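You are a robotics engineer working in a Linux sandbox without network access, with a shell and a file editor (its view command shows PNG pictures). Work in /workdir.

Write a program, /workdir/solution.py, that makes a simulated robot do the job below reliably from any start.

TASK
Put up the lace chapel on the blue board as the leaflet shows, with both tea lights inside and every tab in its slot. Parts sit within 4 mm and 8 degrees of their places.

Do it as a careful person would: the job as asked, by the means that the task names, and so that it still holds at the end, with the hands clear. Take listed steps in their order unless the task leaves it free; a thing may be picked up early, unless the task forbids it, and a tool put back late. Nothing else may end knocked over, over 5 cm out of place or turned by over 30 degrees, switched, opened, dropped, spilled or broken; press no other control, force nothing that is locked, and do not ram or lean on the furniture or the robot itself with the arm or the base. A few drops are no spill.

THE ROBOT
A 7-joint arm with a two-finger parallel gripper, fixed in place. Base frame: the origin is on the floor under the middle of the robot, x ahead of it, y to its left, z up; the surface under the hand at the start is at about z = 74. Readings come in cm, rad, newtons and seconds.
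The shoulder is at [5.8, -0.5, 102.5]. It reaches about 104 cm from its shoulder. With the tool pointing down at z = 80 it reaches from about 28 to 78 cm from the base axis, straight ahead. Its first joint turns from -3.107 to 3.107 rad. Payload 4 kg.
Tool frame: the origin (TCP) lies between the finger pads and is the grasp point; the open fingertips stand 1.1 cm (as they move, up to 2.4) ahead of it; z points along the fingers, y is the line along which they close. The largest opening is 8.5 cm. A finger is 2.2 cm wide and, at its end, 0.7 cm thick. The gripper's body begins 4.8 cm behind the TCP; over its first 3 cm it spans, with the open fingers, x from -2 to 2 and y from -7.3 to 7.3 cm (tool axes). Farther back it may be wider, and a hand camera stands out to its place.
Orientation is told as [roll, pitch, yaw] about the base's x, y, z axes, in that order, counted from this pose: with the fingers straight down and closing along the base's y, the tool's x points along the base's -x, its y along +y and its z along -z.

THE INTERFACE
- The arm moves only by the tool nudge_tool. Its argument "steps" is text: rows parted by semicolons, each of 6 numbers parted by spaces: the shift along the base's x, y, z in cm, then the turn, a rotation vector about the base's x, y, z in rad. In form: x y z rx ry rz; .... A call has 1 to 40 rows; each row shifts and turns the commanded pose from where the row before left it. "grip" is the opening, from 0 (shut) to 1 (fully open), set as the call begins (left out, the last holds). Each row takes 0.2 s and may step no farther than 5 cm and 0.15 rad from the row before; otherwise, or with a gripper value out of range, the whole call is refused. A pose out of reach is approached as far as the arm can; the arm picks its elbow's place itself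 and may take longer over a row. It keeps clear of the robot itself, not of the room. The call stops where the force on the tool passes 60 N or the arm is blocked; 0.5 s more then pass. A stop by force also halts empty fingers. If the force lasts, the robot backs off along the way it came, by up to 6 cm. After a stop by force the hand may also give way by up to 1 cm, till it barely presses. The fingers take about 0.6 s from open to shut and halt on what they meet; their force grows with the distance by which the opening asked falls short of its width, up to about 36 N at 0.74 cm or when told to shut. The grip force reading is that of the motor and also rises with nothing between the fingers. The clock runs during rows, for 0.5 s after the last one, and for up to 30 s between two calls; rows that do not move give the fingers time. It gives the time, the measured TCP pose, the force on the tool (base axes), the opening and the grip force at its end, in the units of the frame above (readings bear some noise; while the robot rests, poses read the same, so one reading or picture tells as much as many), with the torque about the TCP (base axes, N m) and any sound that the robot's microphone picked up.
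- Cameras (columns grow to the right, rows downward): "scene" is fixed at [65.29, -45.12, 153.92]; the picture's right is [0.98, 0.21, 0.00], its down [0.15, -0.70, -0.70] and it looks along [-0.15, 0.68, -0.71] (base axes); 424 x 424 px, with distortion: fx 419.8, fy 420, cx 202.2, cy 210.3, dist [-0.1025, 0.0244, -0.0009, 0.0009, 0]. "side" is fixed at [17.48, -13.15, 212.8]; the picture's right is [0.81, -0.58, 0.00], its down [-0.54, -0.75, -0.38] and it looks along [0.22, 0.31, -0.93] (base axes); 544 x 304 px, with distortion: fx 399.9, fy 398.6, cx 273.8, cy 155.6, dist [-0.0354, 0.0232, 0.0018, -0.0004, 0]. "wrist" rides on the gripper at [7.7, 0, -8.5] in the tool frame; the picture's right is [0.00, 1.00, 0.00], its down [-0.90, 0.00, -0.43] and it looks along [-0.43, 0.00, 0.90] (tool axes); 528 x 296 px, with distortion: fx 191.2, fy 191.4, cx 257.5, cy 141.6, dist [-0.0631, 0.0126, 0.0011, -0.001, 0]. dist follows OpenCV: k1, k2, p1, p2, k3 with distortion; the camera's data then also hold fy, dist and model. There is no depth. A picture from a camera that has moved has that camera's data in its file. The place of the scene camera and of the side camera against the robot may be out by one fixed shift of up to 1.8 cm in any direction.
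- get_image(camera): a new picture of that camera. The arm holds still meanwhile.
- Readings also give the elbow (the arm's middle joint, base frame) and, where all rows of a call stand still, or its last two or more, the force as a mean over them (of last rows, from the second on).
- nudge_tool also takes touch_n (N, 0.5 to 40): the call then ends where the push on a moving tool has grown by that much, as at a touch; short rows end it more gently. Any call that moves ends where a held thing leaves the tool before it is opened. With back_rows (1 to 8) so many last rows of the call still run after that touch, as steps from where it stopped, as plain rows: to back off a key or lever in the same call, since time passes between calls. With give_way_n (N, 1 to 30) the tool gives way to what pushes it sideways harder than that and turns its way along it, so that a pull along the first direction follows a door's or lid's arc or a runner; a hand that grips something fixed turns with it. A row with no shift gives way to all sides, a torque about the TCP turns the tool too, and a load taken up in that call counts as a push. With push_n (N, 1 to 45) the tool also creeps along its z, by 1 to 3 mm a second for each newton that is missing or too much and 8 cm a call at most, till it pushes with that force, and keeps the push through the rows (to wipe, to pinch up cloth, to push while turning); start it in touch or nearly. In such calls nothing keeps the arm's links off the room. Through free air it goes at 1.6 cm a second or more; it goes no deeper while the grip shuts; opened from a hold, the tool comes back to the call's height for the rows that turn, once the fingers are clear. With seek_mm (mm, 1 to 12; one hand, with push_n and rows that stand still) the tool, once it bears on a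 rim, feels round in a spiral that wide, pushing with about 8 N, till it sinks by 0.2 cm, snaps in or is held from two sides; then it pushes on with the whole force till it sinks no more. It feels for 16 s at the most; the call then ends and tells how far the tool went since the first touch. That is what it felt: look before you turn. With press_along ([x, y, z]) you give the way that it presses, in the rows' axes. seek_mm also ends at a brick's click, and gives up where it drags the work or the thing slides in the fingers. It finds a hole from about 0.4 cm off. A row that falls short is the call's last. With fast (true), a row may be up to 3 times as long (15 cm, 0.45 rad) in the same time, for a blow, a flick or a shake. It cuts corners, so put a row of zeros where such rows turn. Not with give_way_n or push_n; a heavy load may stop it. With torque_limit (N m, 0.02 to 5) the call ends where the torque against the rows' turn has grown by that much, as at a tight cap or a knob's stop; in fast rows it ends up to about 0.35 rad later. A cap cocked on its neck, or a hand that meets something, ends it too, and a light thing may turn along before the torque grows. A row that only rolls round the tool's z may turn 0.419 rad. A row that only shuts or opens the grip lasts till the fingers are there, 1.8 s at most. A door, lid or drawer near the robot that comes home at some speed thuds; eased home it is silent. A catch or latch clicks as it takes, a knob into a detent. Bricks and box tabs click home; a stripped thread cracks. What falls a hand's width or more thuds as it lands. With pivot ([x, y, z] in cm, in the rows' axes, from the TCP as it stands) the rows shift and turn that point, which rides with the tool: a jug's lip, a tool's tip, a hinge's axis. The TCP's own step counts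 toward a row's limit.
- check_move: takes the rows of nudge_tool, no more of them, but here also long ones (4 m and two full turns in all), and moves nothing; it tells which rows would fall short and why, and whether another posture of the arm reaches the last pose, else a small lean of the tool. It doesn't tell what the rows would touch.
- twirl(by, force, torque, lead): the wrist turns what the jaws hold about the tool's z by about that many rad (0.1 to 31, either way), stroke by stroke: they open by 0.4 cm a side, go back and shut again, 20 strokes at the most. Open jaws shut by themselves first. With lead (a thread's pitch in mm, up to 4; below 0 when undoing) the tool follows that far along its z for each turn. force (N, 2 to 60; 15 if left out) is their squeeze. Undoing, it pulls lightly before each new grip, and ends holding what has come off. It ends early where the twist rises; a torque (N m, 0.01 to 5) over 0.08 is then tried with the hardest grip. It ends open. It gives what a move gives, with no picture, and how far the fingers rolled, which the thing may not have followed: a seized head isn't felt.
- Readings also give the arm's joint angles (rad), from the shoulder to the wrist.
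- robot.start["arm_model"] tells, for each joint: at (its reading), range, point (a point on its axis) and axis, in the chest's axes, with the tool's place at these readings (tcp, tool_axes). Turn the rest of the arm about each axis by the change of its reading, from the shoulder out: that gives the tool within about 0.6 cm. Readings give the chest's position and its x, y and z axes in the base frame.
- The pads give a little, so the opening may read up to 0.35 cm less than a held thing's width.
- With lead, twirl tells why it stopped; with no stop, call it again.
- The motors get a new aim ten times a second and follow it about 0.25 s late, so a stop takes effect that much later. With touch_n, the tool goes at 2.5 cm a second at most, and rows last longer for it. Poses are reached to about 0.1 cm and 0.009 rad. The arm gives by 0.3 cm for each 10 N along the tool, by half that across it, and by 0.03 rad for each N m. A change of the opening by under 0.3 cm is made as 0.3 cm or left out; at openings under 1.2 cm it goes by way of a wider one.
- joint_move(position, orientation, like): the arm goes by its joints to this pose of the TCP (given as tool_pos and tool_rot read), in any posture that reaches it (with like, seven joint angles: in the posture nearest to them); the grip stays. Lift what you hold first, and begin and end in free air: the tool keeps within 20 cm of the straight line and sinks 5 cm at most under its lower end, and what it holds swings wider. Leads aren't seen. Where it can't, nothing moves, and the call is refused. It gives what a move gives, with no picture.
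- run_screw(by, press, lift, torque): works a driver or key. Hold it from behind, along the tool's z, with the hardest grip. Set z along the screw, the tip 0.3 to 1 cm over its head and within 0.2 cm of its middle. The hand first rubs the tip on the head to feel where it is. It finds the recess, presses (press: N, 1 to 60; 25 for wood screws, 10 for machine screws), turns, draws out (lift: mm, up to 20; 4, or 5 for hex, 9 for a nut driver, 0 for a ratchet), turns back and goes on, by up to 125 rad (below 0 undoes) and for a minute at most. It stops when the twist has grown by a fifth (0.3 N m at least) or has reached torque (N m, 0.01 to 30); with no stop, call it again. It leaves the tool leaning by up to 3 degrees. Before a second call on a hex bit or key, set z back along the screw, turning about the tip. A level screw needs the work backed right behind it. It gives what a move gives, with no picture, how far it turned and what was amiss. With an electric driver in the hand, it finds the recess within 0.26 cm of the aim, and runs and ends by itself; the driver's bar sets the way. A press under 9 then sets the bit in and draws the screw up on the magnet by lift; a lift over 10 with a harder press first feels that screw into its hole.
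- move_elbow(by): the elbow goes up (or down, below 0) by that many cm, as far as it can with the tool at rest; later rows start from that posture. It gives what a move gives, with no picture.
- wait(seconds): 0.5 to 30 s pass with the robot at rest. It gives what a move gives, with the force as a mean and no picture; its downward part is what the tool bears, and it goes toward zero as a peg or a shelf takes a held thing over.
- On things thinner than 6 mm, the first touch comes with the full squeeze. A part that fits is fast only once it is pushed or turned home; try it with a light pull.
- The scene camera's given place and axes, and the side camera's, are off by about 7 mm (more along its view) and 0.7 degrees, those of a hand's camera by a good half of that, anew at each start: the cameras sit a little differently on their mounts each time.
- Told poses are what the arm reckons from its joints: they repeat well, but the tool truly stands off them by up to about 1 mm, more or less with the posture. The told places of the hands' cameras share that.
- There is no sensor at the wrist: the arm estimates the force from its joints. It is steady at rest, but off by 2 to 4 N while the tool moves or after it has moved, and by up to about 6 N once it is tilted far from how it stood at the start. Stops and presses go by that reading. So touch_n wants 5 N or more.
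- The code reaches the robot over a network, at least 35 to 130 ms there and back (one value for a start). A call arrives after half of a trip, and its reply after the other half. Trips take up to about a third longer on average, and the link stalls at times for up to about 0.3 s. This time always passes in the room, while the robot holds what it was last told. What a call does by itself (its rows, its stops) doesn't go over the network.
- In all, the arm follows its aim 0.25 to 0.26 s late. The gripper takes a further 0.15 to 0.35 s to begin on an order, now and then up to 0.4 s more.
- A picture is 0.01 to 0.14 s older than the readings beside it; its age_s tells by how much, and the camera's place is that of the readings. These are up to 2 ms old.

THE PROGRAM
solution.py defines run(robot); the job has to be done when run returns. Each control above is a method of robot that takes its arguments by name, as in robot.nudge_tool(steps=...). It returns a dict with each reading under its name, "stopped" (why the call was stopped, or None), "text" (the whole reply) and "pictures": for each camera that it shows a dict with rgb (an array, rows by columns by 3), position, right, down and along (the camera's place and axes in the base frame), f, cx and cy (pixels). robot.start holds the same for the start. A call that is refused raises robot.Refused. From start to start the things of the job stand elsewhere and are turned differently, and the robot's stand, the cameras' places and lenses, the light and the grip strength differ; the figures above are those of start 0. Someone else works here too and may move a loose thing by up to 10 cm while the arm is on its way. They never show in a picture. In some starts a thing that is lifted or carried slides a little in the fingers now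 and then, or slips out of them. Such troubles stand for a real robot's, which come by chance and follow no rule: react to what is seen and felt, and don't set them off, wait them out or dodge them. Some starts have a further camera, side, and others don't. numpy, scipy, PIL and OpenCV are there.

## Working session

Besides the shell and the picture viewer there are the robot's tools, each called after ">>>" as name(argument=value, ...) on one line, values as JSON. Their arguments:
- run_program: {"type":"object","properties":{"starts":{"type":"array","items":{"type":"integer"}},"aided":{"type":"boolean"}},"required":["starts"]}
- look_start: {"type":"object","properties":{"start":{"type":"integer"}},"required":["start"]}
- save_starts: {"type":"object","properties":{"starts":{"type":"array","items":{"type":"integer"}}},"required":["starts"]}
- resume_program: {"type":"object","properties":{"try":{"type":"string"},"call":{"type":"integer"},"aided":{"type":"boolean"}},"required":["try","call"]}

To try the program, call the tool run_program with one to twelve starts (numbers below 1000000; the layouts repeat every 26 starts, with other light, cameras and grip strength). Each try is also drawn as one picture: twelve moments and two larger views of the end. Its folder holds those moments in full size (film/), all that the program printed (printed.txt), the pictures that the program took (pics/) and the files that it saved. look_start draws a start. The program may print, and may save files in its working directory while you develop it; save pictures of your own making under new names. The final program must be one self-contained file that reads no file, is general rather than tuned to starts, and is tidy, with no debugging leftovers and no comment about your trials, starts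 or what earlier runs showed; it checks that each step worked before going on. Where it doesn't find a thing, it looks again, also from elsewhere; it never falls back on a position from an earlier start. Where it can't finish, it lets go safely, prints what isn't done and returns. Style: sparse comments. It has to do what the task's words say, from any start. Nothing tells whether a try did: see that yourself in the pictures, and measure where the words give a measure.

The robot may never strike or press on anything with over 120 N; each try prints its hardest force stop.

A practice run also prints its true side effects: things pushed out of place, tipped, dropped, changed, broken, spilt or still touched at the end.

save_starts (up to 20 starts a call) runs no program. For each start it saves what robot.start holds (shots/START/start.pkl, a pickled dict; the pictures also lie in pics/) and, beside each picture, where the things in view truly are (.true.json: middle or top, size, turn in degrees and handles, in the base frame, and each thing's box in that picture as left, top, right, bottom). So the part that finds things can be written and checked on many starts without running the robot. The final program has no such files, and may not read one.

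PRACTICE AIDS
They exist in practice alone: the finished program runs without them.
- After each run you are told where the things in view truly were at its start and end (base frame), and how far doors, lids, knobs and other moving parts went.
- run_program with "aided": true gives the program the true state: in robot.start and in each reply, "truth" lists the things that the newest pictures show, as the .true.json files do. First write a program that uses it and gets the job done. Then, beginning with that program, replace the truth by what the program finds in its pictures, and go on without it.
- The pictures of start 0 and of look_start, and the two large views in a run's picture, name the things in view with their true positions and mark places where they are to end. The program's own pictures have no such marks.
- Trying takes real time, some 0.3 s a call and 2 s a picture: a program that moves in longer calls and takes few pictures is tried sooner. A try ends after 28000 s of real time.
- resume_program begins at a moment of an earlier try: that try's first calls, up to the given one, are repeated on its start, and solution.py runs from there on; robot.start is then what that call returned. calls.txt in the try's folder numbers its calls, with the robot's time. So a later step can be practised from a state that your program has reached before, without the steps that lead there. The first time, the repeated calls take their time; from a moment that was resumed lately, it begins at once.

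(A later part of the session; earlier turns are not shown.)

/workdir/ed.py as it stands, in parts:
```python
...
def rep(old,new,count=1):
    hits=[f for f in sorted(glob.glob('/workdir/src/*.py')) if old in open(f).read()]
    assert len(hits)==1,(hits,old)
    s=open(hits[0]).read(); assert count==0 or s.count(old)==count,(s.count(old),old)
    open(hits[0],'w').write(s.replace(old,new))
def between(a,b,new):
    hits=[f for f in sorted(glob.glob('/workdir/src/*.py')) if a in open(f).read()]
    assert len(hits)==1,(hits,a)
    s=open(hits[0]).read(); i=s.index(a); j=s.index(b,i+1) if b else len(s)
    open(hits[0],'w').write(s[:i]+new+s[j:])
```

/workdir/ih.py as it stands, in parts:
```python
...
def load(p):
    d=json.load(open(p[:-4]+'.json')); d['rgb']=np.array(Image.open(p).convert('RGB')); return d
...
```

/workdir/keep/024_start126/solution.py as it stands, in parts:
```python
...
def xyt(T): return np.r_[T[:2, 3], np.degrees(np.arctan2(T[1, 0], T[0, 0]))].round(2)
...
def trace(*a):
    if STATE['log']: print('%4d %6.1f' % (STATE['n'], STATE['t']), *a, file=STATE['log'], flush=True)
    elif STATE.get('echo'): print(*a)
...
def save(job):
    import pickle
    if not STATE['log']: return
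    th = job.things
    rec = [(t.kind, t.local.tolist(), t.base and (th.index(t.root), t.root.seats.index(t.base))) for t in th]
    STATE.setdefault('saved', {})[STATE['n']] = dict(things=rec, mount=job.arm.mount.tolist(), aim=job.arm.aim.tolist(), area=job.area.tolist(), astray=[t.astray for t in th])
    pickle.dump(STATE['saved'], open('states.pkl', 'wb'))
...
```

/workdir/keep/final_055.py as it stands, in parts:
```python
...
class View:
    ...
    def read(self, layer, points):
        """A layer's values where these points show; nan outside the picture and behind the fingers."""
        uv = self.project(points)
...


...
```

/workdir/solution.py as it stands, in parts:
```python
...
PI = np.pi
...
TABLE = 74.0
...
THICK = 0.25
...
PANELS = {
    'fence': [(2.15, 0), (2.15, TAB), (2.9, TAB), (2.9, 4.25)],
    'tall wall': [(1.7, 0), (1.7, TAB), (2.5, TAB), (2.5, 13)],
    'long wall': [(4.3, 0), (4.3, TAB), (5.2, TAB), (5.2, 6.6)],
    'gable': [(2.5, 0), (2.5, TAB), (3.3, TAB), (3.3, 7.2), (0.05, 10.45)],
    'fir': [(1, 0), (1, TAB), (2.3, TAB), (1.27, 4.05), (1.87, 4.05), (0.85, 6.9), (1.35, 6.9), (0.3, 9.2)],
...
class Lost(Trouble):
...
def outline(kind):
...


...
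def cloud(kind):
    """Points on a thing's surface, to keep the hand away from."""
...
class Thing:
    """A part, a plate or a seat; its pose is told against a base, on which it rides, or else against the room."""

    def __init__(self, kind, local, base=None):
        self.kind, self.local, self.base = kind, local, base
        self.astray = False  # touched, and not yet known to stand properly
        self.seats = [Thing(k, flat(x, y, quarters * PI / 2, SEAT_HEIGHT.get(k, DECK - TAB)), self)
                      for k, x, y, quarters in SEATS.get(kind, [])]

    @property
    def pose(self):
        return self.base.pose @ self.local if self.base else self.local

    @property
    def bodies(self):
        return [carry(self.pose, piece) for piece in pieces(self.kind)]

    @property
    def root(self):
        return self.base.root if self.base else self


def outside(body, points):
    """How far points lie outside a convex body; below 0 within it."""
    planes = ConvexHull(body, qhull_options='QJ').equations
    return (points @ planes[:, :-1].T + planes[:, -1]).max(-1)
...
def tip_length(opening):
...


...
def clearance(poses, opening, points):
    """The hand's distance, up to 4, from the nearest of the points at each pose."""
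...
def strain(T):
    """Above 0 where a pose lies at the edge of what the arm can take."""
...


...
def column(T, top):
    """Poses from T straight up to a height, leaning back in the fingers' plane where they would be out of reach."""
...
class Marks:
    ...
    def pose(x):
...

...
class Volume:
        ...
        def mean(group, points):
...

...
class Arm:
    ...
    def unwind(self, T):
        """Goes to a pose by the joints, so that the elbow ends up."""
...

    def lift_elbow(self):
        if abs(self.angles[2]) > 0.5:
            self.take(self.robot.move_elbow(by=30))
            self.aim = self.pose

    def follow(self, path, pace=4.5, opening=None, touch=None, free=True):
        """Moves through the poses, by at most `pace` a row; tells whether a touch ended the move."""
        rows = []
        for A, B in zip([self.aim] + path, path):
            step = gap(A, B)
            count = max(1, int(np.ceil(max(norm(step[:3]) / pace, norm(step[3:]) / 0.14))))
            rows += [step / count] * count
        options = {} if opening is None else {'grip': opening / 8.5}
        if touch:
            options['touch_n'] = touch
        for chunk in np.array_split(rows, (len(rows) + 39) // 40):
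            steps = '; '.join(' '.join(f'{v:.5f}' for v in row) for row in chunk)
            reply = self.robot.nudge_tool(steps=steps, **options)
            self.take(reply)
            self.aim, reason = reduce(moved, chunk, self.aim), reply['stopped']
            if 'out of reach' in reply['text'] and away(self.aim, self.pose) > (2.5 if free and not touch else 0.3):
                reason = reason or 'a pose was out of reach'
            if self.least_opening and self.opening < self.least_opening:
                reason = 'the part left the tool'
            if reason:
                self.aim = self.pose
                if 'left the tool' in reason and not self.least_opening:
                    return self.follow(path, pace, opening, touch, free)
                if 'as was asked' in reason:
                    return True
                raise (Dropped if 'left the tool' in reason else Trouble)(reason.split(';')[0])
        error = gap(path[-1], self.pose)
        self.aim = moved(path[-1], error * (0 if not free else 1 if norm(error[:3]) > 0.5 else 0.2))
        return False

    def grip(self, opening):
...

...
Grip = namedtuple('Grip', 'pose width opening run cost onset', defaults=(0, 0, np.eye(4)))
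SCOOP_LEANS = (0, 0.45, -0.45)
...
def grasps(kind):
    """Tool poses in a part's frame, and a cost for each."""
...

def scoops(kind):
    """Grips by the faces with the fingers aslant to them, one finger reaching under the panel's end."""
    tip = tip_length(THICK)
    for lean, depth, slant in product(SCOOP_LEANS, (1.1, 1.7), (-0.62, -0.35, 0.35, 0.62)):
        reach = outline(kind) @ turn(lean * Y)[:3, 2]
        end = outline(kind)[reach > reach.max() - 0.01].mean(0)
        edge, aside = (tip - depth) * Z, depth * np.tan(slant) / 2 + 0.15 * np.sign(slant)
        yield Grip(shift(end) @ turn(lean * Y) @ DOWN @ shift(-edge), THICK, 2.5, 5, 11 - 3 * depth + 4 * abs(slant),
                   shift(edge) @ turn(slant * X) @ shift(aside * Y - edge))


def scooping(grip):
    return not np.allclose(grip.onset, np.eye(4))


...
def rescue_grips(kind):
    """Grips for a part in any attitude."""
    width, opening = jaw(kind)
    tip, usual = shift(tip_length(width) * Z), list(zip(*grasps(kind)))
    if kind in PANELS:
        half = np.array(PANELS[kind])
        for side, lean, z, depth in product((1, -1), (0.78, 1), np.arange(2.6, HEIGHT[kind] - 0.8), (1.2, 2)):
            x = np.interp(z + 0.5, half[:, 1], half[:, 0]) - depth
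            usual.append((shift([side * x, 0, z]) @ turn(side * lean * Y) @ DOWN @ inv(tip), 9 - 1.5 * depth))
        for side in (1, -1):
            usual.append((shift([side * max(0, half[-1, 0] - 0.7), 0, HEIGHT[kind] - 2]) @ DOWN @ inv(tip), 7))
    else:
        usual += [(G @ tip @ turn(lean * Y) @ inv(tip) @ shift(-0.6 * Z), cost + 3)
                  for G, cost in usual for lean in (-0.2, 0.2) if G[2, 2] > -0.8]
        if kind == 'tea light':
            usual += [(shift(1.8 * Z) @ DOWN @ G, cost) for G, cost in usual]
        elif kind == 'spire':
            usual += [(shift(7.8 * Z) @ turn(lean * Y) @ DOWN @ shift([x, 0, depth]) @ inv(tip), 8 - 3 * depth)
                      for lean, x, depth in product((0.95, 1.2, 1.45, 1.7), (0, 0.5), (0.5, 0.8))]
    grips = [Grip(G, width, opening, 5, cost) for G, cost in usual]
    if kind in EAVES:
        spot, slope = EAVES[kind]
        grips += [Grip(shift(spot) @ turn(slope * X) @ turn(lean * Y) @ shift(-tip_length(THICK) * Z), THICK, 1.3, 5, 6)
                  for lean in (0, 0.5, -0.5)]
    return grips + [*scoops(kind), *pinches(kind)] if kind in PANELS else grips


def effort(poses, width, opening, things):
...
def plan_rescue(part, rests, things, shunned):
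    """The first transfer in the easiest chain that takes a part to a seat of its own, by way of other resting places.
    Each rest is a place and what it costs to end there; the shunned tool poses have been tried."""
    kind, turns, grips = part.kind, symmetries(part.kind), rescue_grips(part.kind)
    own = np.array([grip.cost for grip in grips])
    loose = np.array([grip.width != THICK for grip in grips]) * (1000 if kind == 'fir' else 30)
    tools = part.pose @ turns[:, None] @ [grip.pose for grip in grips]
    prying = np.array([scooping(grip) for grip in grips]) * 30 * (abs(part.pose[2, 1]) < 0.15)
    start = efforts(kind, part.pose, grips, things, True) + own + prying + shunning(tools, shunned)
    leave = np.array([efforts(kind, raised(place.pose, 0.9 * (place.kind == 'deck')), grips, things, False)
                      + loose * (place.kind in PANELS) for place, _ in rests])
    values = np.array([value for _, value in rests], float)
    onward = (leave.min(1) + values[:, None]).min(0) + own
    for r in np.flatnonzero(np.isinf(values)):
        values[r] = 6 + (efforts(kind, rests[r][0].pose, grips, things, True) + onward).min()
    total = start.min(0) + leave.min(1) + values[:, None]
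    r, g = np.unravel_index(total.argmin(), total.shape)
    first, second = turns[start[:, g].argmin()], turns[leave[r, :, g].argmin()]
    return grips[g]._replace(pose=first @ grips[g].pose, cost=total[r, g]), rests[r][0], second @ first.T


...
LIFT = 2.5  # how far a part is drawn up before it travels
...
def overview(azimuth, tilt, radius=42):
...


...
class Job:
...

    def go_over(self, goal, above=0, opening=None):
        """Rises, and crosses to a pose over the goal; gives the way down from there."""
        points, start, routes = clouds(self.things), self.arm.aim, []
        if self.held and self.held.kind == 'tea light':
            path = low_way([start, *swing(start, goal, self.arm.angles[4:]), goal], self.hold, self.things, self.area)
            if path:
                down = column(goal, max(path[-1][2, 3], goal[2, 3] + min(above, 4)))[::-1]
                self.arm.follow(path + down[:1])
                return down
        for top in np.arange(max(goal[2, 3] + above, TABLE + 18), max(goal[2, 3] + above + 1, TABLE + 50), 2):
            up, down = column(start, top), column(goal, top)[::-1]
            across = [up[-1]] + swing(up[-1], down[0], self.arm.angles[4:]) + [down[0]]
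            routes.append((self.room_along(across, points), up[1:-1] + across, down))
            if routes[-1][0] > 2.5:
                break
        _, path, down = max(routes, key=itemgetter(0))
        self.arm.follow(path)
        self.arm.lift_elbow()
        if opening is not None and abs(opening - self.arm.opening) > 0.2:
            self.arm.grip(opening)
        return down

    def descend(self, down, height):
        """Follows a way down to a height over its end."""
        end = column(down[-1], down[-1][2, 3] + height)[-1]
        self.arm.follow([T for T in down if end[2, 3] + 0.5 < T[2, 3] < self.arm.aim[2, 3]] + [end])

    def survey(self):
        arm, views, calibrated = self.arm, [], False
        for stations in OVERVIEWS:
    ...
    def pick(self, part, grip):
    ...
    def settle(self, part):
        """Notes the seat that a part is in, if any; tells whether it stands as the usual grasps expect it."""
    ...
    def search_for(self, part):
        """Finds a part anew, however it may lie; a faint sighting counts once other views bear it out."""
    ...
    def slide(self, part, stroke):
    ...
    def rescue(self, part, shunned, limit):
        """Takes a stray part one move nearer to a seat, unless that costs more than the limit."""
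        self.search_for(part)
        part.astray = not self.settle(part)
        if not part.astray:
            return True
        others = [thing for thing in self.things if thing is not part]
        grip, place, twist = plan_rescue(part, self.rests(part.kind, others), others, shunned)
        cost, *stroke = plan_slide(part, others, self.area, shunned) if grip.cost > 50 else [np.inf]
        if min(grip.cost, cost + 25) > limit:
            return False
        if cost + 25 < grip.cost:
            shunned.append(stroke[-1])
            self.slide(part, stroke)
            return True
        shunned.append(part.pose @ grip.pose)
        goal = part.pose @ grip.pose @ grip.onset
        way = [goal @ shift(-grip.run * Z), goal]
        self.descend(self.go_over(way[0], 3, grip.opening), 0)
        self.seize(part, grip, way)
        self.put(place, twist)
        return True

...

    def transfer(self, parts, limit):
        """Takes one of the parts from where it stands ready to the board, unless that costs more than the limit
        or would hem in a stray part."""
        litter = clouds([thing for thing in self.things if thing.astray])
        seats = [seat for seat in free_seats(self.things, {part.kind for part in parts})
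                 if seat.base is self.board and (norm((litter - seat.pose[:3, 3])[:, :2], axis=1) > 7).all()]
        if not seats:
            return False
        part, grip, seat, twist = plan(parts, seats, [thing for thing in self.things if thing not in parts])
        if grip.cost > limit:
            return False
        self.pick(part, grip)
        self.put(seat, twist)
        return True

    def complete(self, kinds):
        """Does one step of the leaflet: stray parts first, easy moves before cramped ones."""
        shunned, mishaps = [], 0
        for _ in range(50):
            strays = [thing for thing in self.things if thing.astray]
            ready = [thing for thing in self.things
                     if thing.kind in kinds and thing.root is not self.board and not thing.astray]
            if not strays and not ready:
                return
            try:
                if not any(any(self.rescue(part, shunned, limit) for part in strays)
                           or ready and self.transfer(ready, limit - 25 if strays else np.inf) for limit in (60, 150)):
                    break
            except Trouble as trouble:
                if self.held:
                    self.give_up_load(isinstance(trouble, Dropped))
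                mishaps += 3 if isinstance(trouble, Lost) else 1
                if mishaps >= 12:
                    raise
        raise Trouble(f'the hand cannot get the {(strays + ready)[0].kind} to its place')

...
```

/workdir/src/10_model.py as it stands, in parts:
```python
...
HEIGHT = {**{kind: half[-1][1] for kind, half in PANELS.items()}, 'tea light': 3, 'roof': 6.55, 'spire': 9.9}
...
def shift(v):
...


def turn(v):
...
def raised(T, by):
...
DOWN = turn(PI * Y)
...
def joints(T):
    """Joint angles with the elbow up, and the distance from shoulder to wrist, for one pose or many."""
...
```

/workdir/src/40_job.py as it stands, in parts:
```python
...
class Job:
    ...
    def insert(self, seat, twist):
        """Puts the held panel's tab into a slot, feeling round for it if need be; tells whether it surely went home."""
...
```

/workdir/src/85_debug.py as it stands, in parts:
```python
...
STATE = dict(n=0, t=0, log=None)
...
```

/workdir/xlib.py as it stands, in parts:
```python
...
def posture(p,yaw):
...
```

```bash
cd /workdir && python3 - <<'E'
import pickle,glob,numpy as np,re
np.set_printoptions(suppress=True,linewidth=200)
for r in ('054_start584','055_start602','047_start537','049_start576','048_start578'):
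    C=[c for c in pickle.load(open(f'runs/{r}/calls.pkl','rb')) if 'joint angles' in c[3] and c[1]!='get_image']
    Q=np.array([c[3]['joint angles'] for c in C])
    bad=np.flatnonzero((abs(Q[:,2])>1.3)&(np.arange(len(Q))>10))
    idx=sorted({j for i in bad for j in range(i-2,i+3) if j<len(C)})[:16]
    print(r,len(bad))
    for i in idx:
        n,name,k,o=C[i]; print(' ',n,name[:5],np.round(o['tool_pos'],0),np.round(o['tool_rot'],1),np.round(Q[i],2),np.round(o['elbow']))
E
```

```text
054_start584 12
  418 nudge [39. 23. 95.] [ 0.5  0.5 -1.7] [ 1.4   0.03  0.71  2.5  -0.98 -0.13  1.61] [  7.   2. 145.]
  419 move_ [39. 23. 95.] [ 0.5  0.5 -1.7] [ 1.4   0.04  0.71  2.49 -0.98 -0.12  1.61] [  7.   2. 145.]
  421 nudge [ 50.  23. 107.] [ 0.   0.  -2.6] [ 2.98 -0.75  1.8   1.21 -2.41 -1.68  2.64] [ 34.  -3. 134.]
  422 move_ [ 50.  23. 107.] [ 0.   0.  -2.6] [ 3.04 -0.64  2.04  1.21 -2.58 -1.6   2.77] [ 31.  -1. 136.]
  424 nudge [ 74.  24. 116.] [ 0.1  0.8 -3.1] [ 3.06 -0.86  1.67  1.12 -1.51 -1.45  2.09] [ 38.  -1. 130.]
  425 nudge [41. 13. 95.] [-0.3  0.2  2.8] [ 2.33 -0.89  1.22  2.23 -2.   -1.21  1.29] [ 29. -23. 130.]
  426 move_ [41. 13. 95.] [-0.3  0.2  2.8] [ 2.14 -0.16  1.75  2.23 -2.91 -0.54  2.31] [ 10.  -5. 144.]
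  428 nudge [ 42.  45. 102.] [-0.3  0.5 -2.7] [ 3.06 -0.78  1.65  1.74 -2.07 -0.89  2.02] [ 35.  -1. 133.]
  429 nudge [ 46.  21. 101.] [ 0.   0.7 -2.6] [ 2.23 -0.45  1.38  2.25 -1.87 -0.6   1.96] [ 18. -13. 141.]
  430 move_ [ 46.  21. 101.] [ 0.   0.7 -2.6] [ 2.02 -0.12  1.47  2.25 -2.59 -0.24  2.64] [  9.  -3. 144.]
  432 nudge [ 52.  14. 102.] [-0.   0.4 -2.6] [ 2.38 -0.69  1.53  1.79 -2.26 -1.12  2.6 ] [ 26. -17. 135.]
  433 move_ [ 52.  14. 102.] [ 0.   0.4 -2.6] [ 2.47 -0.37  1.98  1.8  -2.74 -0.86  3.02] [ 18.  -8. 142.]
  435 nudge [39. 23. 95.] [ 0.5  0.5 -1.7] [ 2.57 -0.09  1.87  2.49 -1.24 -0.21  1.93] [ 10.  -1. 144.]
  436 move_ [39. 23. 95.] [ 0.5  0.5 -1.7] [ 2.57 -0.09  1.87  2.49 -1.24 -0.21  1.93] [ 10.  -1. 144.]
  438 nudge [44. 12. 97.] [ 0.4 -0.  -1. ] [ 1.45  0.3   1.52  2.12 -0.68  0.8   2.55] [  9.  13. 143.]
  439 move_ [44. 12. 97.] [ 0.4 -0.  -1. ] [ 1.26  0.15  1.18  2.11 -0.43  0.69  2.29] [  9.   6. 144.]
055_start602 2
  430 nudge [ 40. -22.  95.] [-0.5  0.5  1.7] [-1.44  0.1  -0.81  2.45  0.66 -0.09 -1.28] [  6.  -4. 144.]
  431 move_ [ 40. -22.  95.] [-0.5  0.5  1.7] [-1.44  0.1  -0.8   2.45  0.66 -0.09 -1.28] [  6.  -4. 144.]
  433 nudge [ 47. -20. 101.] [-0.   0.7  2.7] [-1.73  0.28 -1.49  2.2   1.12  0.4  -1.08] [  3. -11. 143.]
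  434 move_ [ 47. -20. 101.] [0.  0.7 2.7] [-1.4   0.08 -0.98  2.2   0.41  0.21 -0.4 ] [  6.  -3. 145.]
  436 nudge [ 42. -12.  95.] [ 0.3  0.2 -2.8] [-1.28  0.22 -1.16  2.16  0.55  0.62  0.08] [  8.  -9. 144.]
  672 nudge [ 33. -32.  93.] [-0.   0.7  2.7] [-2.1   0.49 -1.18  2.38 -0.86 -0.08  1.5 ] [ -5. -16. 140.]
  673 move_ [ 33. -32.  93.] [-0.   0.7  2.7] [-2.    0.39 -1.    2.38  1.08 -0.09 -0.44] [ -1. -14. 142.]
  675 nudge [ 33. -32. 108.] [-0.   0.7  2.7] [-2.49  0.67 -1.99  2.06  0.78  0.73 -0.27] [-15. -14. 136.]
047_start537 10
  1081 nudge [24. 56. 92.] [ 0.   0.7 -2.1] [ 1.66  0.5   0.38  1.96  0.84  0.08 -1.19] [  5.  20. 139.]
  1083 nudge [40. 40. 92.] [ 0.7 -0.  -0.5] [ 1.07  0.38  0.4   2.19  1.26 -0.34  0.51] [ 14.  14. 141.]
  1085 nudge [31. 60. 94.] [ 1.   0.  -1.9] [ 1.89  1.61  2.15  0.86  2.08 -1.68 -2.73] [ -6.  40. 100.]
  1086 move_ [31. 60. 94.] [ 1.   0.  -1.9] [ 1.88  1.61  2.15  0.85  2.08 -1.69 -2.74] [ -6.  40. 100.]
  1087 nudge [31. 60. 94.] [ 1.   0.  -1.9] [ 1.88  1.61  2.15  0.85  2.08 -1.69 -2.74] [ -6.  40. 100.]
  1088 nudge [31. 60. 80.] [ 1.   0.  -1.9] [ 1.88  1.86  2.22  0.89  1.87 -1.64 -2.86] [-5. 39. 90.]
  1089 nudge [31. 60. 80.] [ 1.   0.  -1.9] [ 1.88  1.86  2.21  0.89  1.87 -1.64 -2.86] [-5. 39. 90.]
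  1090 nudge [35. 58. 77.] [ 1.   0.  -1.9] [ 1.85  1.91  2.18  0.95  1.84 -1.57 -2.83] [-3. 38. 88.]
  1091 nudge [35. 58. 78.] [ 1.   0.  -1.9] [ 1.85  1.91  2.19  0.94  1.85 -1.57 -2.84] [-3. 38. 88.]
  1092 nudge [36. 58. 83.] [ 0.9  0.  -1.9] [ 1.83  1.83  2.22  0.98  1.87 -1.59 -2.72] [-3. 40. 91.]
  1093 nudge [36. 58. 86.] [ 0.9  0.  -1.9] [ 1.83  1.79  2.23  0.98  1.89 -1.61 -2.69] [-3. 40. 93.]
  1095 nudge [ 59.  77. 118.] [-0.9  1.2 -3.1] [ 1.36  1.25  1.72  0.89  0.84 -0.78 -2.56] [ 15.  39. 115.]
  1096 nudge [ 62.  23. 100.] [-0.  -0.   2.4] [ 0.25  0.78 -0.33  0.89  0.22  1.5  -1.29] [ 34.   7. 133.]
  1098 nudge [62. 23. 90.] [-0.   0.   2.4] [ 0.25  0.83 -0.3   1.09  0.24  1.25 -1.32] [ 36.   7. 131.]
049_start576 5
  899 nudge [61. -6. 94.] [ 0.  -0.3  2.7] [-0.29  0.94 -0.35  0.8   0.15  1.7  -0.44] [ 38. -10. 127.]
  901 nudge [ 51. -35. 102.] [-0.  -0.3  2.7] [-0.72  0.92 -0.3   0.54  0.26  1.95  0.09] [ 31. -23. 128.]
  903 nudge [ 37. -22.  98.] [ 0.5  0.5 -2.7] [-2.62  0.15 -1.92  2.42 -0.31  0.1   1.36] [  0.  -2. 144.]
  904 move_ [ 37. -22.  98.] [ 0.5  0.5 -2.7] [-2.62  0.15 -1.92  2.42 -0.31  0.1   1.36] [  0.  -2. 144.]
  906 nudge [ 28. -19.  92.] [ 0.4 -0.  -2. ] [-2.39  0.18 -1.66  2.43  0.22  0.4   1.7 ] [  0.  -4. 144.]
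  907 move_ [ 28. -19.  92.] [ 0.4 -0.  -2. ] [-2.82  0.04 -1.94  2.43 -0.25  0.41  2.22] [  5.   1. 144.]
  909 nudge [ 33. -32.  93.] [-0.   0.7  2.7] [-2.1   0.48 -1.16  2.38 -0.67 -0.05  1.33] [ -4. -16. 140.]
  910 move_ [ 33. -32.  93.] [-0.   0.7  2.7] [-1.98  0.38 -0.96  2.38  1.25 -0.12 -0.61] [ -1. -13. 142.]
  1285 nudge [ 32. -32.  93.] [-0.   0.7  2.7] [-2.12  0.49 -1.2   2.38 -1.01 -0.09  1.66] [ -5. -16. 140.]
  1286 move_ [ 32. -32.  93.] [0.  0.7 2.7] [-2.03  0.4  -1.04  2.38  0.92 -0.07 -0.28] [ -2. -14. 141.]
  1288 nudge [ 32. -32. 108.] [0.  0.7 2.7] [-2.54  0.61 -1.97  2.06  0.69  0.69 -0.18] [-14. -12. 137.]
048_start578 1
  33 nudge [11. 46. 92.] [ 0.   0.7 -2.1] [ 1.66  0.31 -0.1   2.3   1.68  0.45 -2.22] [  6.  13. 143.]
  35 nudge [24. 65. 94.] [-0.  -0.  -2.9] [ 1.2   1.05 -0.41  0.52  0.35  1.61 -1.13] [ 20.  34. 124.]
  37 nudge [27. 24. 92.] [ 0.4 -0.  -0.5] [-0.57  0.36 -1.56  2.37  0.7   0.5   1.16] [ 18.  -9. 142.]
  38 move_ [27. 24. 92.] [ 0.3 -0.  -0.5] [-0.34  0.09 -1.09  2.37 -0.09  0.4   2.  ] [  9.  -2. 144.]
  40 nudge [ 63.  12. 102.] [-0.   0.  -2.9] [ 0.06  0.72 -0.32  0.94  0.2   1.51 -0.1 ] [ 33.   1. 134.]
```

```bash
cd /workdir && cat mk.py | head -20; cat src/85_debug.py | head -40; cat > x/unw.py <<'E'
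def _run(robot):
    arm = Arm(robot)
    print(arm.angles, arm.pose[:3, 3])
    for z in (38, 44):
        T = column(arm.pose, TABLE + z)[-1]
        try:
            t = STATE['t']
            arm.unwind(T)
            print('ok', z, arm.angles, arm.pose[:3, 3], STATE['t'])
            break
        except robot.Refused as e:
            print('refused', z, e)
    raise SystemExit('probe only')
E
python3 mk.py x/unw.py; tail -5 solution.py
```

```text
import sys,glob,pickle
s=''.join(open(f).read() for f in sorted(glob.glob('src/*.py')))
a=[x for x in sys.argv[1:] if not x.endswith('.py')]
if a:
    st=pickle.load(open(f'runs/{a[0]}/states.pkl','rb')); n=int(a[1])
    s+=f"\nSTATE['n']={n}\nJob.survey=lambda job: restore(job,{st[n]!r})\n"
for x in sys.argv[1:]:
    if x.endswith('.py'): s+=open(x).read()
compile(s,'s','exec'); open('solution.py','w').write(s)


def xyt(T): return np.r_[T[:2, 3], np.degrees(np.arctan2(T[1, 0], T[0, 0]))].round(2)
STATE = dict(n=0, t=0, log=None)
np.set_printoptions(suppress=True, linewidth=200)
def trace(*a):
    if STATE['log']: print('%4d %6.1f' % (STATE['n'], STATE['t']), *a, file=STATE['log'], flush=True)
    elif STATE.get('echo'): print(*a)
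def snap(arm, tag):
    arm.robot.get_image(camera='scene' if tag == 'scene' else 'wrist'); trace('snap', tag)
def hook(job): pass
def keep(job, part, views, centre, hints):
    import pickle, os
    if not STATE['log']: return
    save(job)
    STATE['saved'][STATE['n']]['case'] = dict(part=job.things.index(part), centre=centre, hints=hints, views=[v.lens['n'] for v in views])
    STATE.setdefault('cases', {})[STATE['n']] = STATE['saved'][STATE['n']]
    pickle.dump(STATE['cases'], open('cases.pkl', 'wb'))
    for v in views:
        name = 'view%d.pkl' % v.lens['n']
        if not os.path.exists(name) and len(STATE['cases']) < 25:
            pickle.dump({**v.lens, 'rgb': cv2.imencode('.webp', np.asarray(v.lens['rgb'], np.uint8), [cv2.IMWRITE_WEBP_QUALITY, 101])[1]}, open(name, 'wb'))
def save(job):
    import pickle
    if not STATE['log']: return
    th = job.things
    rec = [(t.kind, t.local.tolist(), t.base and (th.index(t.root), t.root.seats.index(t.base))) for t in th]
    STATE.setdefault('saved', {})[STATE['n']] = dict(things=rec, mount=job.arm.mount.tolist(), aim=job.arm.aim.tolist(), area=job.area.tolist(), astray=[t.astray for t in th])
    pickle.dump(STATE['saved'], open('states.pkl', 'wb'))
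def restore(job, d):
    job.things = th = [Thing(k, np.array(l)) for k, l, b in d['things']]
    for t, (k, l, b) in zip(th, d['things']):
        if b: t.base = th[b[0]].seats[b[1]]
        if k == 'board': job.board = t
    job.mark_area()
    for t, a in zip(th, d.get('astray', [])): t.astray = a
    job.arm.mount, job.arm.aim = np.array(d['mount']), np.array(d['aim'])
            print('ok', z, arm.angles, arm.pose[:3, 3], STATE['t'])
            break
        except robot.Refused as e:
            print('refused', z, e)
    raise SystemExit('probe only')
```

>>> resume_program(try="057_start622", call=634)

```text
start 622: the program crashed; ended at 885 s after 1 calls; force stops 0; side effects: none; picture: runs/060_start622/film.png
truly, at the start (base frame, cm): blue slotted board middle [46.0, -10.3, 75.1], turned -6.0 degrees; lace fence middle [28.1, 10.5, 76.8], turned -95.0 degrees; lace fence middle [31.9, 10.2, 76.8], turned -95.0 degrees; lace fence middle [35.7, 9.9, 76.8], turned -95.0 degrees; lace fence middle [39.5, 9.6, 76.8], turned -95.0 degrees; tall lace wall middle [43.4, 9.3, 81.1], turned -95.0 degrees; tall lace wall middle [47.2, 9.0, 81.1], turned -95.0 degrees; tall lace wall middle [51.0, 8.7, 81.1], turned -95.0 degrees; tall lace wall middle [54.8, 8.4, 81.1], turned -95.0 degrees; lace fir middle [42.2, -36.1, 79.2], turned -98.0 degrees; lace fir middle [46.0, -36.7, 79.2], turned -98.0 degrees; lace fir middle [49.7, -37.2, 79.2], turned -98.0 degrees; long lace wall middle [53.5, -37.7, 77.9], turned -98.0 degrees; long lace wall middle [57.3, -38.2, 77.9], turned -98.0 degrees; lace gable middle [61.0, -38.8, 79.9], turned -98.0 degrees; lace gable middle [64.8, -39.3, 79.9], turned -98.0 degrees
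truly, at the end (base frame, cm): blue slotted board middle [46.0, -10.2, 75.1], turned -6.0 degrees; lace fence middle [39.7, -15.8, 76.8], turned 174.0 degrees; lace fence middle [50.7, -17.6, 77.6], turned 173.0 degrees; lace fence middle [33.3, -15.1, 76.8], turned 174.0 degrees; lace fence middle [57.2, -17.7, 76.8], turned 174.0 degrees; tall lace wall middle [42.1, -7.0, 81.1], turned 84.0 degrees; tall lace wall middle [39.2, -9.4, 81.1], turned 174.0 degrees; tall lace wall middle [36.8, -6.4, 81.1], turned 84.0 degrees; tall lace wall middle [39.8, -4.0, 81.1], turned 174.0 degrees; lace fir middle [33.1, -4.3, 79.2], turned 174.0 degrees; lace fir middle [46.0, -36.6, 79.2], turned -98.0 degrees; lace fir middle [49.7, -37.2, 79.2], turned -98.0 degrees; long lace wall middle [49.8, -11.5, 77.9], turned -6.0 degrees; long lace wall middle [50.6, -4.3, 77.9], turned -6.0 degrees; lace gable middle [55.6, -8.5, 79.9], turned -96.0 degrees; lace gable middle [44.7, -7.3, 79.9], turned 84.0 degrees
[-3.06  -0.862 -1.543  1.375 -0.892  1.707 -0.738] [ 45.76 -26.83 102.59]
ok 38 [-0.585  0.389  0.024  1.133 -0.014  1.6   -1.487] [ 45.82 -26.78 112.02] 885.1
probe only
```

```bash
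cd /workdir && cp -r src src_bak10 && grep -h "MOVED" runs/*/log.txt | awk '{print $4,$5}' | sed 's/\[.*//' | sort | uniq -c; grep -H "MOVED \(board\|wide\|long\|narrow\|[a-z]* rack\)" runs/*/log.txt | cut -c1-140 | head; cat > /tmp/a.py <<'E'
import pickle,glob,sys,re,numpy as np
sys.path.insert(0,'/workdir')
exec(open('/workdir/keep/final_055.py').read())
out=[]
for r in sorted(glob.glob('runs/0[3-5]*/calls.pkl')):
    try: C={c[0]:c[3] for c in pickle.load(open(r,'rb'))}; L=open(r[:-9]+'log.txt').read().split('\n')
    except Exception: continue
    kind=None
    for l in L:
        if ' == ' in l: kind=l.split('== ')[1].split(' [')[0]
        if 'RESCUE' in l: kind=None
        if 'gripped' in l and kind:
            o=C[int(l[:4])]; T=shift(o['tool_pos'])@turn(Rotation.from_euler('xyz',o['tool_rot']).as_rotvec())@DOWN
            out.append((float(joints(T)[1]-72.3),float(joints(raised(T,5))[1]-72.3),kind,r[5:17]))
for k in ('roof','spire','tea light','gable','tall wall'):
    print(k,[(round(a,1),round(b,1),r) for a,b,kk,r in sorted(out,reverse=True) if kk==k][:5])
print(HEIGHT)
E
python3 /tmp/a.py; sed -n 259,320p src/40_job.py; grep -n "class Trouble" -A12 src/10_model.py; cat ed.py
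```

```text
      5 board 
      1 roof 
      6 tea light
      3 wide rack
runs/021_start13/log.txt: 356  785.2 MOVED wide rack [0.64 3.36 0.   0.   0.   0.13]
runs/021_start13/log.txt: 511 1078.3 MOVED wide rack [-5.78  2.2   0.   -0.    0.    1.1 ]
runs/021_start13/log.txt:2856 5128.5 MOVED wide rack [-1.07 -5.36  0.    0.    0.    0.04]
runs/023_start116/log.txt: 675 1191.2 MOVED board [ 2.68 -2.45  0.   -0.   -0.    0.02]
runs/023_start116/log.txt: 737 1332.9 MOVED board [ 2.18 -2.09  0.    0.   -0.    0.02]
runs/023_start123/log.txt: 753 1358.8 MOVED board [ 2.2   1.42  0.   -0.   -0.   -0.01]
runs/024_start127/log.txt: 968 1683.7 MOVED board [-1.32  3.06  0.    0.   -0.    0.08]
runs/024_start132/log.txt: 742 1302.2 MOVED board [-1.88  1.8   0.    0.   -0.   -0.09]
roof [(-1.1, -0.4, '055_start597'), (-1.2, -0.4, '048_start571'), (-1.2, -0.4, '033_start389'), (-1.3, -0.5, '032_start389'), (-1.5, -0.8, '055_start595')]
spire [(-7.4, -6.3, '054_start589'), (-9.1, -7.0, '054_start589'), (-9.4, -8.3, '032_start303'), (-9.5, -7.5, '054_start589'), (-9.6, -8.5, '044_start563')]
tea light [(0.1, 0.4, '033_start303'), (0.1, -0.0, '033_start357'), (-0.2, 0.1, '047_start537'), (-0.2, -0.3, '047_start539'), (-0.2, -0.1, '055_start600')]
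gable [(-0.6, -0.0, '041_start536'), (-0.7, -0.1, '044_start562'), (-0.8, -0.0, '047_start564'), (-0.9, -0.1, '044_start564'), (-0.9, -0.1, '038_start523')]
tall wall [(-0.9, -0.0, '054_start590'), (-0.9, -0.0, '044_start564'), (-0.9, -0.1, '032_start330'), (-1.1, -0.2, '047_start564'), (-1.1, -0.2, '033_start330')]
{'fence': 4.25, 'tall wall': 13, 'long wall': 6.6, 'gable': 10.45, 'fir': 9.2, 'tea light': 3, 'roof': 6.55, 'spire': 9.9}
def touches(part, way, plates):
    """Poses from which the shut fingers can move a part: on its face if it lies flat, else behind it."""
    body, centre = carry(part.pose, cloud(part.kind)), carry(part.pose, middle(part.kind))
    tip, heading = shift(-tip_length(0) * Z), np.arctan2(way[1], way[0])
    if lies_flat(part):
        face = shift(centre + THICK / 2 * Z) @ DOWN
        return [face @ turn(yaw * Z) @ turn(lean * Y) @ shift(1.1 * np.sign(lean) * X) @ tip
                for yaw in np.arange(12) * PI / 6 for lean in (0, 0.3, -0.3, 0.6, -0.6)]
    across, found = np.cross(way, Z), []
    for aside in (0, 2, -2, 3.5, -3.5) if part.kind in PANELS else [0]:
        lane = body[abs((body - centre) @ across - aside) < 0.8]
        if len(lane) < 3:
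            continue
        spot = centre + aside * across + ((lane - centre) @ way).min() * way + max(TABLE + 0.03 - centre[2], -1) * Z
        poses = np.array([shift(spot - (1.9 - 0.3 * (quarters % 2)) * way) @ turn((heading + quarters * PI / 2) * Z)
                          @ DOWN @ tip for quarters in range(4)])
        while headroom(np.array([shift(d * way) @ poses[0] for d in range(6)]), 0, plates).min() < 0.15:
            poses = raised(poses, 0.04)
        found += [T for T in poses if T[2, 3] - tip_length(0) < lane[:, 2].max() - 0.2]
    return found


def plan_slide(part, things, area, shunned):
    """The cost and the poses of a stroke with shut fingers that slides a part to where it is easier to take."""
    body, centre = carry(part.pose, cloud(part.kind)), carry(part.pose, middle(part.kind))
    plates, options = [thing for thing in things if thing.kind in PLATES], [(np.inf,)]
    level = unit(np.cross(part.pose[:3, 1] + 0.1 * part.pose[:3, 2], Z))
    grips = rescue_grips(part.kind)
    own, slack = [grip.cost for grip in grips], 0.5 if lies_flat(part) else 1
    lengths = (2, 4, 7) if part.kind in PANELS else (2, 3.6)
    choices = (range(8), lengths, (0, 0.7, -0.7)) if lies_flat(part) else (range(0, 8, 2), lengths, [0])

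    def move(step, spin):
        return shift(centre + step) @ turn(spin * Z) @ shift(-centre)

    for eighths, length, spin in product(*choices):
        way = carry(turn(eighths * PI / 4 * Z), level)
        swept = np.array([carry(move(s * length * way, s * spin), body) for s in np.linspace(0, 1, 30)])
        free = np.array([outside(piece, swept) for thing in things for piece in thing.bodies])
        ends, starts = np.array([centre, centre + (length + 0.5) * way])[:, :2], touches(part, way, plates)
        if not starts or ((free[:, 0] > 0.3) & (free.min(1) < -0.03)).sum() > 3 or outside(area, ends[1]) > -0.5:
            continue
        stroke = np.array([move(s * (length + slack) * way, 1.35 * s * spin) @ starts for s in np.linspace(0, 1, 4)])
        costs = np.max([effort(poses, 0, 0, things) for poses in stroke], 0) + shunning(stroke[-1], shunned)
        costs += abs((stroke[0, :, :3] @ [0, 0, tip_length(0), 1] - centre) @ np.cross(way, Z)) * (not lies_flat(part))
        after = efforts(part.kind, move(length * way, spin) @ part.pose, grips, things, True) + own
        brink = any(outside(plate.bodies[0][4:, :2], ends).prod() < 0 for plate in plates)
        options.append((costs.min() + min(after.min() + length, 65 - length) + 4 * abs(spin) + 12 * brink,
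                        *stroke[:, costs.argmin()]))
        trace('   slide', way.round(2), length, spin, brink, 'cost %.1f then %.1f' % (costs.min(), after.min()))
    return min(options, key=itemgetter(0))


# ---------------------------------------------------------------- the job

LIFT = 2.5  # how far a part is drawn up before it travels
WANTED = [('board', 1, 0.55), ('narrow rack', 1, 0.6), ('wide rack', 1, 0.6), ('spire', 1, 0.62), ('roof', 1, 0.42),
          ('tea light', 2, 0.72)]
OVERVIEWS = [[(70, 30, 30), (20, 30, 30), (-30, 30, 30), (-45, 38, 50), (-10, 38, 50), (25, 38, 50), (60, 38, 50)],
             [(85, 30, 40), (45, 50, 55), (45, 25, 26), (5, 50, 55), (-5, 25, 26), (-30, 50, 55), (-65, 30, 40)]]


56:class Trouble(Exception):
57-    pass
58-
59-
60-class Dropped(Trouble):
61-    pass
62-
63-
64-class Lost(Trouble):
65-    pass
66-
67-
68-def shift(v):
import glob
def rep(old,new,count=1):
    hits=[f for f in sorted(glob.glob('/workdir/src/*.py')) if old in open(f).read()]
    assert len(hits)==1,(hits,old)
    s=open(hits[0]).read(); assert count==0 or s.count(old)==count,(s.count(old),old)
    open(hits[0],'w').write(s.replace(old,new))
def between(a,b,new):
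    hits=[f for f in sorted(glob.glob('/workdir/src/*.py')) if a in open(f).read()]
    assert len(hits)==1,(hits,a)
    s=open(hits[0]).read(); i=s.index(a); j=s.index(b,i+1) if b else len(s)
    open(hits[0],'w').write(s[:i]+new+s[j:])
```

```bash
cd /workdir && python3 - <<'E'
from ed import *
rep('''class Lost(Trouble):
    pass
''','''class Lost(Trouble):
    pass


class Short(Trouble):
    pass
''')
rep('''    def lift_elbow(self):
''','''    @property
    def wound(self):
        """Whether the shoulder or the upper arm has turned far from the usual posture."""
        return max(abs(self.angles[0] - joints(self.pose)[0][0]), abs(self.angles[2])) > PI / 2

    def straighten(self):
        """Rises, and takes the usual posture again."""
        trace('STRAIGHTEN', self.angles)
        with suppress(Short):
            self.follow(column(self.aim, TABLE + 40))
        for T in (column(self.pose, TABLE + 40)[-1], overview(np.degrees(joints(self.pose)[0][0]), 10)):
            with suppress(self.robot.Refused):
                return self.unwind(T)

    def lift_elbow(self):
''')
rep('''                raise (Dropped if 'left the tool' in reason else Trouble)(reason.split(';')[0])
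''','''                trouble = Dropped if 'left the tool' in reason else Short if 'out of reach' in reason else Trouble
                raise trouble(reason.split(';')[0])
''')
rep('''    def go_over(self, goal, above=0, opening=None):
        """Rises, and crosses''','''    def cross(self, goal, above):
        """Rises, and crosses''')
rep('''        self.arm.lift_elbow()
        if opening is not None and abs''','''        self.arm.lift_elbow()
        return down

    def go_over(self, goal, above=0, opening=None):
        """Crosses to a pose over the goal, once more if the arm winds itself up on the way; gives the way down."""
        down = None
        with suppress(Short):
            down = self.cross(goal, above)
        if not down or self.arm.wound:
            self.arm.straighten()
            down = self.cross(goal, above)
        if opening is not None and abs''')
between('def scoops(kind):','def scooping','''def aslant(end, lean, depth, slant):
    """A grip by the faces at a sheet's end, with the fingers aslant to them as they shut."""
    edge, aside = (tip_length(THICK) - depth) * Z, depth * np.tan(slant) / 2 + 0.15 * np.sign(slant)
    return Grip(shift(end) @ turn(lean * Y) @ DOWN @ shift(-edge), THICK, 2.5, 5, 11 - 3 * depth + 4 * abs(slant),
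                shift(edge) @ turn(slant * X) @ shift(aside * Y - edge))


def scoops(kind):
    """Grips in which one finger reaches under a lying panel's end."""
    for lean, depth, slant in product(SCOOP_LEANS, (1.1, 1.7), (-0.62, -0.35, 0.35, 0.62)):
        reach = outline(kind) @ turn(lean * Y)[:3, 2]
        yield aslant(outline(kind)[reach > reach.max() - 0.01].mean(0), lean, depth, slant)


''')
rep('''                  for lean in (0, 0.5, -0.5)]
    return grips +''','''                  for lean in (0, 0.5, -0.5)]
    if kind == 'roof':
        grips += [aslant(HEIGHT[kind] * Z, 0, 1.4, slant) for slant in (0.12, 0.24, 0.36)]
    return grips +''')
rep('''    prying = np.array([scooping(grip) for grip in grips]) * 30 * (abs(part.pose[2, 1]) < 0.15)
''','''    upright = abs(part.pose[2, 1]) < 0.15
    prying = np.array([scooping(grip) for grip in grips]) * 30 * (upright if kind in PANELS else not upright)
''')
rep('''        """Takes a stray part one move nearer to a seat, unless that costs more than the limit."""
        self.search_for(part)
        part.astray = not self.settle(part)
        if not part.astray:
            return True
        save(self)
''','''        """Finds a stray part and, unless it stands properly, retrieves it."""
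        self.search_for(part)
        part.astray = not self.settle(part)
        return not part.astray or self.retrieve(part, shunned, limit)

    def retrieve(self, part, shunned, limit):
        """Takes a part one move nearer to a seat, in any grip, unless that costs more than the limit."""
        save(self)
''')
rep('''            shunned.append(stroke[-1])
            self.slide(part, stroke)''','''            shunned.append(stroke[-1])
            part.astray = True
            self.slide(part, stroke)''')
rep('def transfer(self, parts, limit):','def transfer(self, parts, shunned, limit):')
rep('''        if grip.cost > limit:
            return False
        self.pick(part, grip)''','''        if grip.cost > limit:
            return False
        if strain(raised(part.pose @ grip.pose, LIFT)) > 0.7:
            self.search_for(part)
            part.astray = not self.settle(part)
            return self.retrieve(part, shunned, limit)
        self.pick(part, grip)''')
rep('''                           or ready and self.transfer(ready, limit - 25 if strays else np.inf) for limit in (60, 150)):''',
'''                           or ready and self.transfer(ready, shunned, limit - 25 if strays else np.inf)
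                           for limit in (60, 150)):''')
E
python3 mk.py; cat > /tmp/a.py <<'E'
exec(open('/workdir/solution.py').read())
for g in rescue_grips('roof')[-3:]:
    print(g.pose[:3,3].round(2),g.cost,[float(clearance(g.pose@g.onset@shift(-d*Z),2.5,cloud('roof'))[0]) for d in (0,.5,1,2)], float(clearance(g.pose,1.3,cloud('roof'))[0]))
print(grasps('roof')[0][:,2,3].round(2))
print(xyt(overview(20,10)),overview(20,10)[2,3],joints(overview(20,10)))
import pickle
for r in ('055_start595','055_start597','055_start596'):
    st=pickle.load(open(f'runs/{r}/states.pkl','rb')); print(r,list(st))
E
python3 /tmp/a.py; grep -h "== roof" runs/055_start59[57]/log.txt; cat x/slip.py | head -40; grep -n "first_views" src/*.py x/*.py | cut -c1-140
```

```text
[-0.    0.    7.55] 7.280000000000001 [1.0, 1.0, 1.0, 1.166015625] 0.60009765625
[-0.    0.    7.55] 7.760000000000001 [0.72119140625, 0.7998046875, 0.7998046875, 1.0] 0.60009765625
[-0.    0.    7.55] 8.24 [0.447265625, 0.7998046875, 0.7998046875, 1.0] 0.60009765625
[7.53 7.63 7.68 7.69 7.66 7.58 7.45 7.58 7.66 7.69 7.68 7.63 7.53 7.52 7.52]
[39.81 12.2  20.  ] 118.86298312403852 (array([ 0.34579507, -0.01163854,  1.42957707, -0.0005681 ,  1.54912211,  0.0032334 ]), np.float64(55.95423921285183))
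055_start595 [48, 74, 100, 127, 155, 183, 211, 237, 265, 306, 334, 371, 409, 437, 491, 530, 560, 607, 632]
055_start597 [46, 72, 98, 146, 174, 202, 245, 273, 318, 347, 372, 407, 442, 470, 499, 527, 555, 597, 747, 764, 836, 849, 868, 895, 911, 930, 947, 961, 980, 1001, 1018, 1032, 1051, 1067, 1087, 1104, 1135, 1152]
055_start596 [49, 76, 101, 117, 134, 162, 190, 218, 247, 292, 320, 348, 383, 419, 458, 486, 533, 561, 588, 617]
 371  495.8 == roof [30.78 73.29 20.38] to [3.9 2.8 0. ] grasp [-0.5  0.   7.7] lean 23 cost 1.8
 407  540.6 == roof [58.71 62.94 28.1 ] to [3.9 2.8 0. ] grasp [-0.5  0.   7.7] lean 23 cost 1.9

_H=dict(done=set(),rng=None,rows=None,count=3,kinds=('fir','fence','roof','spire','gable'))
def hook(job):
    part=job.held
    if _H['rng'] is None:
        _H['rng']=rng=np.random.default_rng(int(abs(job.board.pose[0,3])*1e6)); _H['job']=job
        pool=[t for t in job.things+[part] if t.kind in (_H['kinds'] or set(HEIGHT)-{'tea light'})]
        _H['targets']=[pool[i] for i in rng.permutation(len(pool))[:_H['count']]]
    if part in _H['targets']:
        _H['targets'].remove(part)
        _H['rows']=int(_H['rng'].choice([1,3,4,5,6,7,8,10,11,12,14,16,18,21,24,31,40,55]))
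_get=Spy.__getattr__
def _nudge(s,**k):
    f=_get(s,'nudge_tool'); job=_H.get('job')
    if _H['rows'] is None: return f(**k)
    rows=k['steps'].split(';')
    if not job.held or 'touch_n' in k: _H['rows']=min(_H['rows'],len(rows)//2)
    if len(rows)<=_H['rows']:
        _H['rows']-=len(rows); return f(**k)
    n,_H['rows']=_H['rows'],None
    if not job.held: return f(**k)
    if n: f(**{**k,'steps':';'.join(rows[:n])})
    out=f(steps=';'.join(rows[n:n+3]),grip=min(1,(job.grip.width+1.2)/8.5))
    out=f(steps='0 0 0 0 0 0;0 0 0 0 0 0',grip=0)
    trace('FORCED',job.held.kind,out['tool_pos'],out['grip_width'])
    if out['grip_width']<0.1: out['stopped']='the held thing left the tool'
    else: out['stopped']='left the tool in part'
    return out
Spy.nudge_tool=_nudge
def _build(job):
    for kinds in STEPS:
        try: job.complete(kinds)
        except Trouble as t:
            trace('GAVE UP',t); print('GAVE UP',t)
            job.things=[p for p in job.things if not p.astray]
    job.review(); job.complete(())
Job.build=_build
src/40_job.py:395:        self.things, self.first_views = [], []
src/40_job.py:472:        self.first_views = views
src/40_job.py:790:            score, T = find_fallen(views, self.first_views, kind, others, centre, 18, [part.pose] + sightings)
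src/40_job.py:797:                T, views = find_fallen(self.look_round(stations), self.first_views, kind, others, start, 50)[1], []
```

```bash
cd /workdir && python3 - <<'E'
from ed import *
rep('''            return self.retrieve(part, shunned, limit)
        self.pick''','''            return self.retrieve(part, shunned, min(limit, CRAMPED))
        self.pick''')
rep('for limit in (60, 150)):','for limit in (EASY, CRAMPED)):')
rep('''LIFT = 2.5  # how far a part is drawn up before it travels
''','''LIFT = 2.5  # how far a part is drawn up before it travels
EASY, CRAMPED = 60, 150  # the most that such a move may cost
''')
E
python3 mk.py
```

```text
(no output)
```

>>> run_program(starts=[617,622])

```text
start 617: the program ran to its end; ended at 1157 s after 800 calls; force stops 0; side effects: none; picture: runs/061_start617/film.png
truly, at the start (base frame, cm): blue slotted board middle [59.0, 30.8, 75.1], turned -23.0 degrees; lace fence middle [27.3, 32.5, 76.8], turned -44.0 degrees; lace fence middle [29.9, 35.2, 76.8], turned -44.0 degrees; lace fence middle [32.5, 38.0, 76.8], turned -44.0 degrees; lace fence middle [35.2, 40.7, 76.8], turned -44.0 degrees; tall lace wall middle [37.9, 43.6, 81.1], turned -44.0 degrees; tall lace wall middle [40.5, 46.3, 81.1], turned -44.0 degrees; tall lace wall middle [43.2, 49.0, 81.1], turned -44.0 degrees; tall lace wall middle [45.8, 51.8, 81.1], turned -44.0 degrees; lace fir middle [64.7, -1.0, 79.2], turned -49.0 degrees; lace fir middle [67.6, 1.5, 79.2], turned -49.0 degrees; lace fir middle [70.5, 4.0, 79.2], turned -49.0 degrees; long lace wall middle [73.4, 6.5, 77.9], turned -49.0 degrees; long lace wall middle [76.3, 9.0, 77.9], turned -49.0 degrees; lace gable middle [79.1, 11.4, 79.9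], turned -49.0 degrees; lace gable middle [82.0, 13.9, 79.9], turned -49.0 degrees
truly, at the end (base frame, cm): blue slotted board middle [59.0, 30.7, 75.1], turned -23.0 degrees; lace fence middle [51.3, 27.3, 76.8], turned 157.0 degrees; lace fence middle [67.6, 20.3, 76.8], turned 157.0 degrees; lace fence middle [61.6, 22.8, 76.8], turned 157.0 degrees; lace fence middle [45.5, 29.8, 76.8], turned 157.0 degrees; tall lace wall middle [56.3, 34.9, 81.1], turned -113.0 degrees; tall lace wall middle [52.8, 33.6, 81.1], turned 157.0 degrees; tall lace wall middle [51.3, 37.1, 81.1], turned -114.0 degrees; tall lace wall middle [54.9, 38.4, 81.1], turned 157.0 degrees; lace fir middle [48.5, 40.2, 79.2], turned 157.0 degrees; lace fir middle [71.0, 25.0, 79.2], turned -23.0 degrees; lace fir middle [73.4, 30.5, 79.2], turned -23.0 degrees; long lace wall middle [62.2, 28.5, 77.9], turned -23.0 degrees; long lace wall middle [65.0, 35.1, 77.9], turned -23.0 degrees; lace gable middle [68.7, 29.6, 79.9], turned 67.0 degrees; lace gable middle [58.6, 33.9, 79.9], turned 67.0 degrees
The chapel is up.

start 622: the program ran to its end; ended at 1328 s after 813 calls; force stops 0; side effects: none; picture: runs/061_start622/film.png
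truly, at the start (base frame, cm): blue slotted board middle [46.0, -10.3, 75.1], turned -6.0 degrees; lace fence middle [28.1, 10.5, 76.8], turned -95.0 degrees; lace fence middle [31.9, 10.2, 76.8], turned -95.0 degrees; lace fence middle [35.7, 9.9, 76.8], turned -95.0 degrees; lace fence middle [39.5, 9.6, 76.8], turned -95.0 degrees; tall lace wall middle [43.4, 9.3, 81.1], turned -95.0 degrees; tall lace wall middle [47.2, 9.0, 81.1], turned -95.0 degrees; tall lace wall middle [51.0, 8.7, 81.1], turned -95.0 degrees; tall lace wall middle [54.8, 8.4, 81.1], turned -95.0 degrees; lace fir middle [42.2, -36.1, 79.2], turned -98.0 degrees; lace fir middle [46.0, -36.7, 79.2], turned -98.0 degrees; lace fir middle [49.7, -37.2, 79.2], turned -98.0 degrees; long lace wall middle [53.5, -37.7, 77.9], turned -98.0 degrees; long lace wall middle [57.3, -38.2, 77.9], turned -98.0 degrees; lace gable middle [61.0, -38.8, 79.9], turned -98.0 degrees; lace gable middle [64.8, -39.3, 79.9], turned -98.0 degrees
truly, at the end (base frame, cm): blue slotted board middle [46.0, -10.2, 75.1], turned -6.0 degrees; lace fence middle [39.8, -15.8, 76.8], turned 174.0 degrees; lace fence middle [50.9, -16.9, 76.8], turned 174.0 degrees; lace fence middle [57.3, -17.6, 76.8], turned 174.0 degrees; lace fence middle [33.4, -15.2, 76.8], turned 174.0 degrees; tall lace wall middle [42.2, -7.0, 81.1], turned 84.0 degrees; tall lace wall middle [39.3, -9.3, 81.1], turned 174.0 degrees; tall lace wall middle [36.8, -6.4, 81.1], turned 84.0 degrees; tall lace wall middle [39.8, -4.1, 81.1], turned 174.0 degrees; lace fir middle [33.1, -4.3, 79.2], turned 174.0 degrees; lace fir middle [59.9, -6.1, 79.2], turned -6.0 degrees; lace fir middle [59.3, -12.1, 79.2], turned -6.0 degrees; long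 lace wall middle [49.8, -11.4, 77.9], turned -6.0 degrees; long lace wall middle [50.6, -4.3, 77.9], turned -6.0 degrees; lace gable middle [55.6, -8.4, 79.9], turned -96.0 degrees; lace gable middle [44.7, -7.3, 79.9], turned 84.0 degrees
The chapel is up.
```

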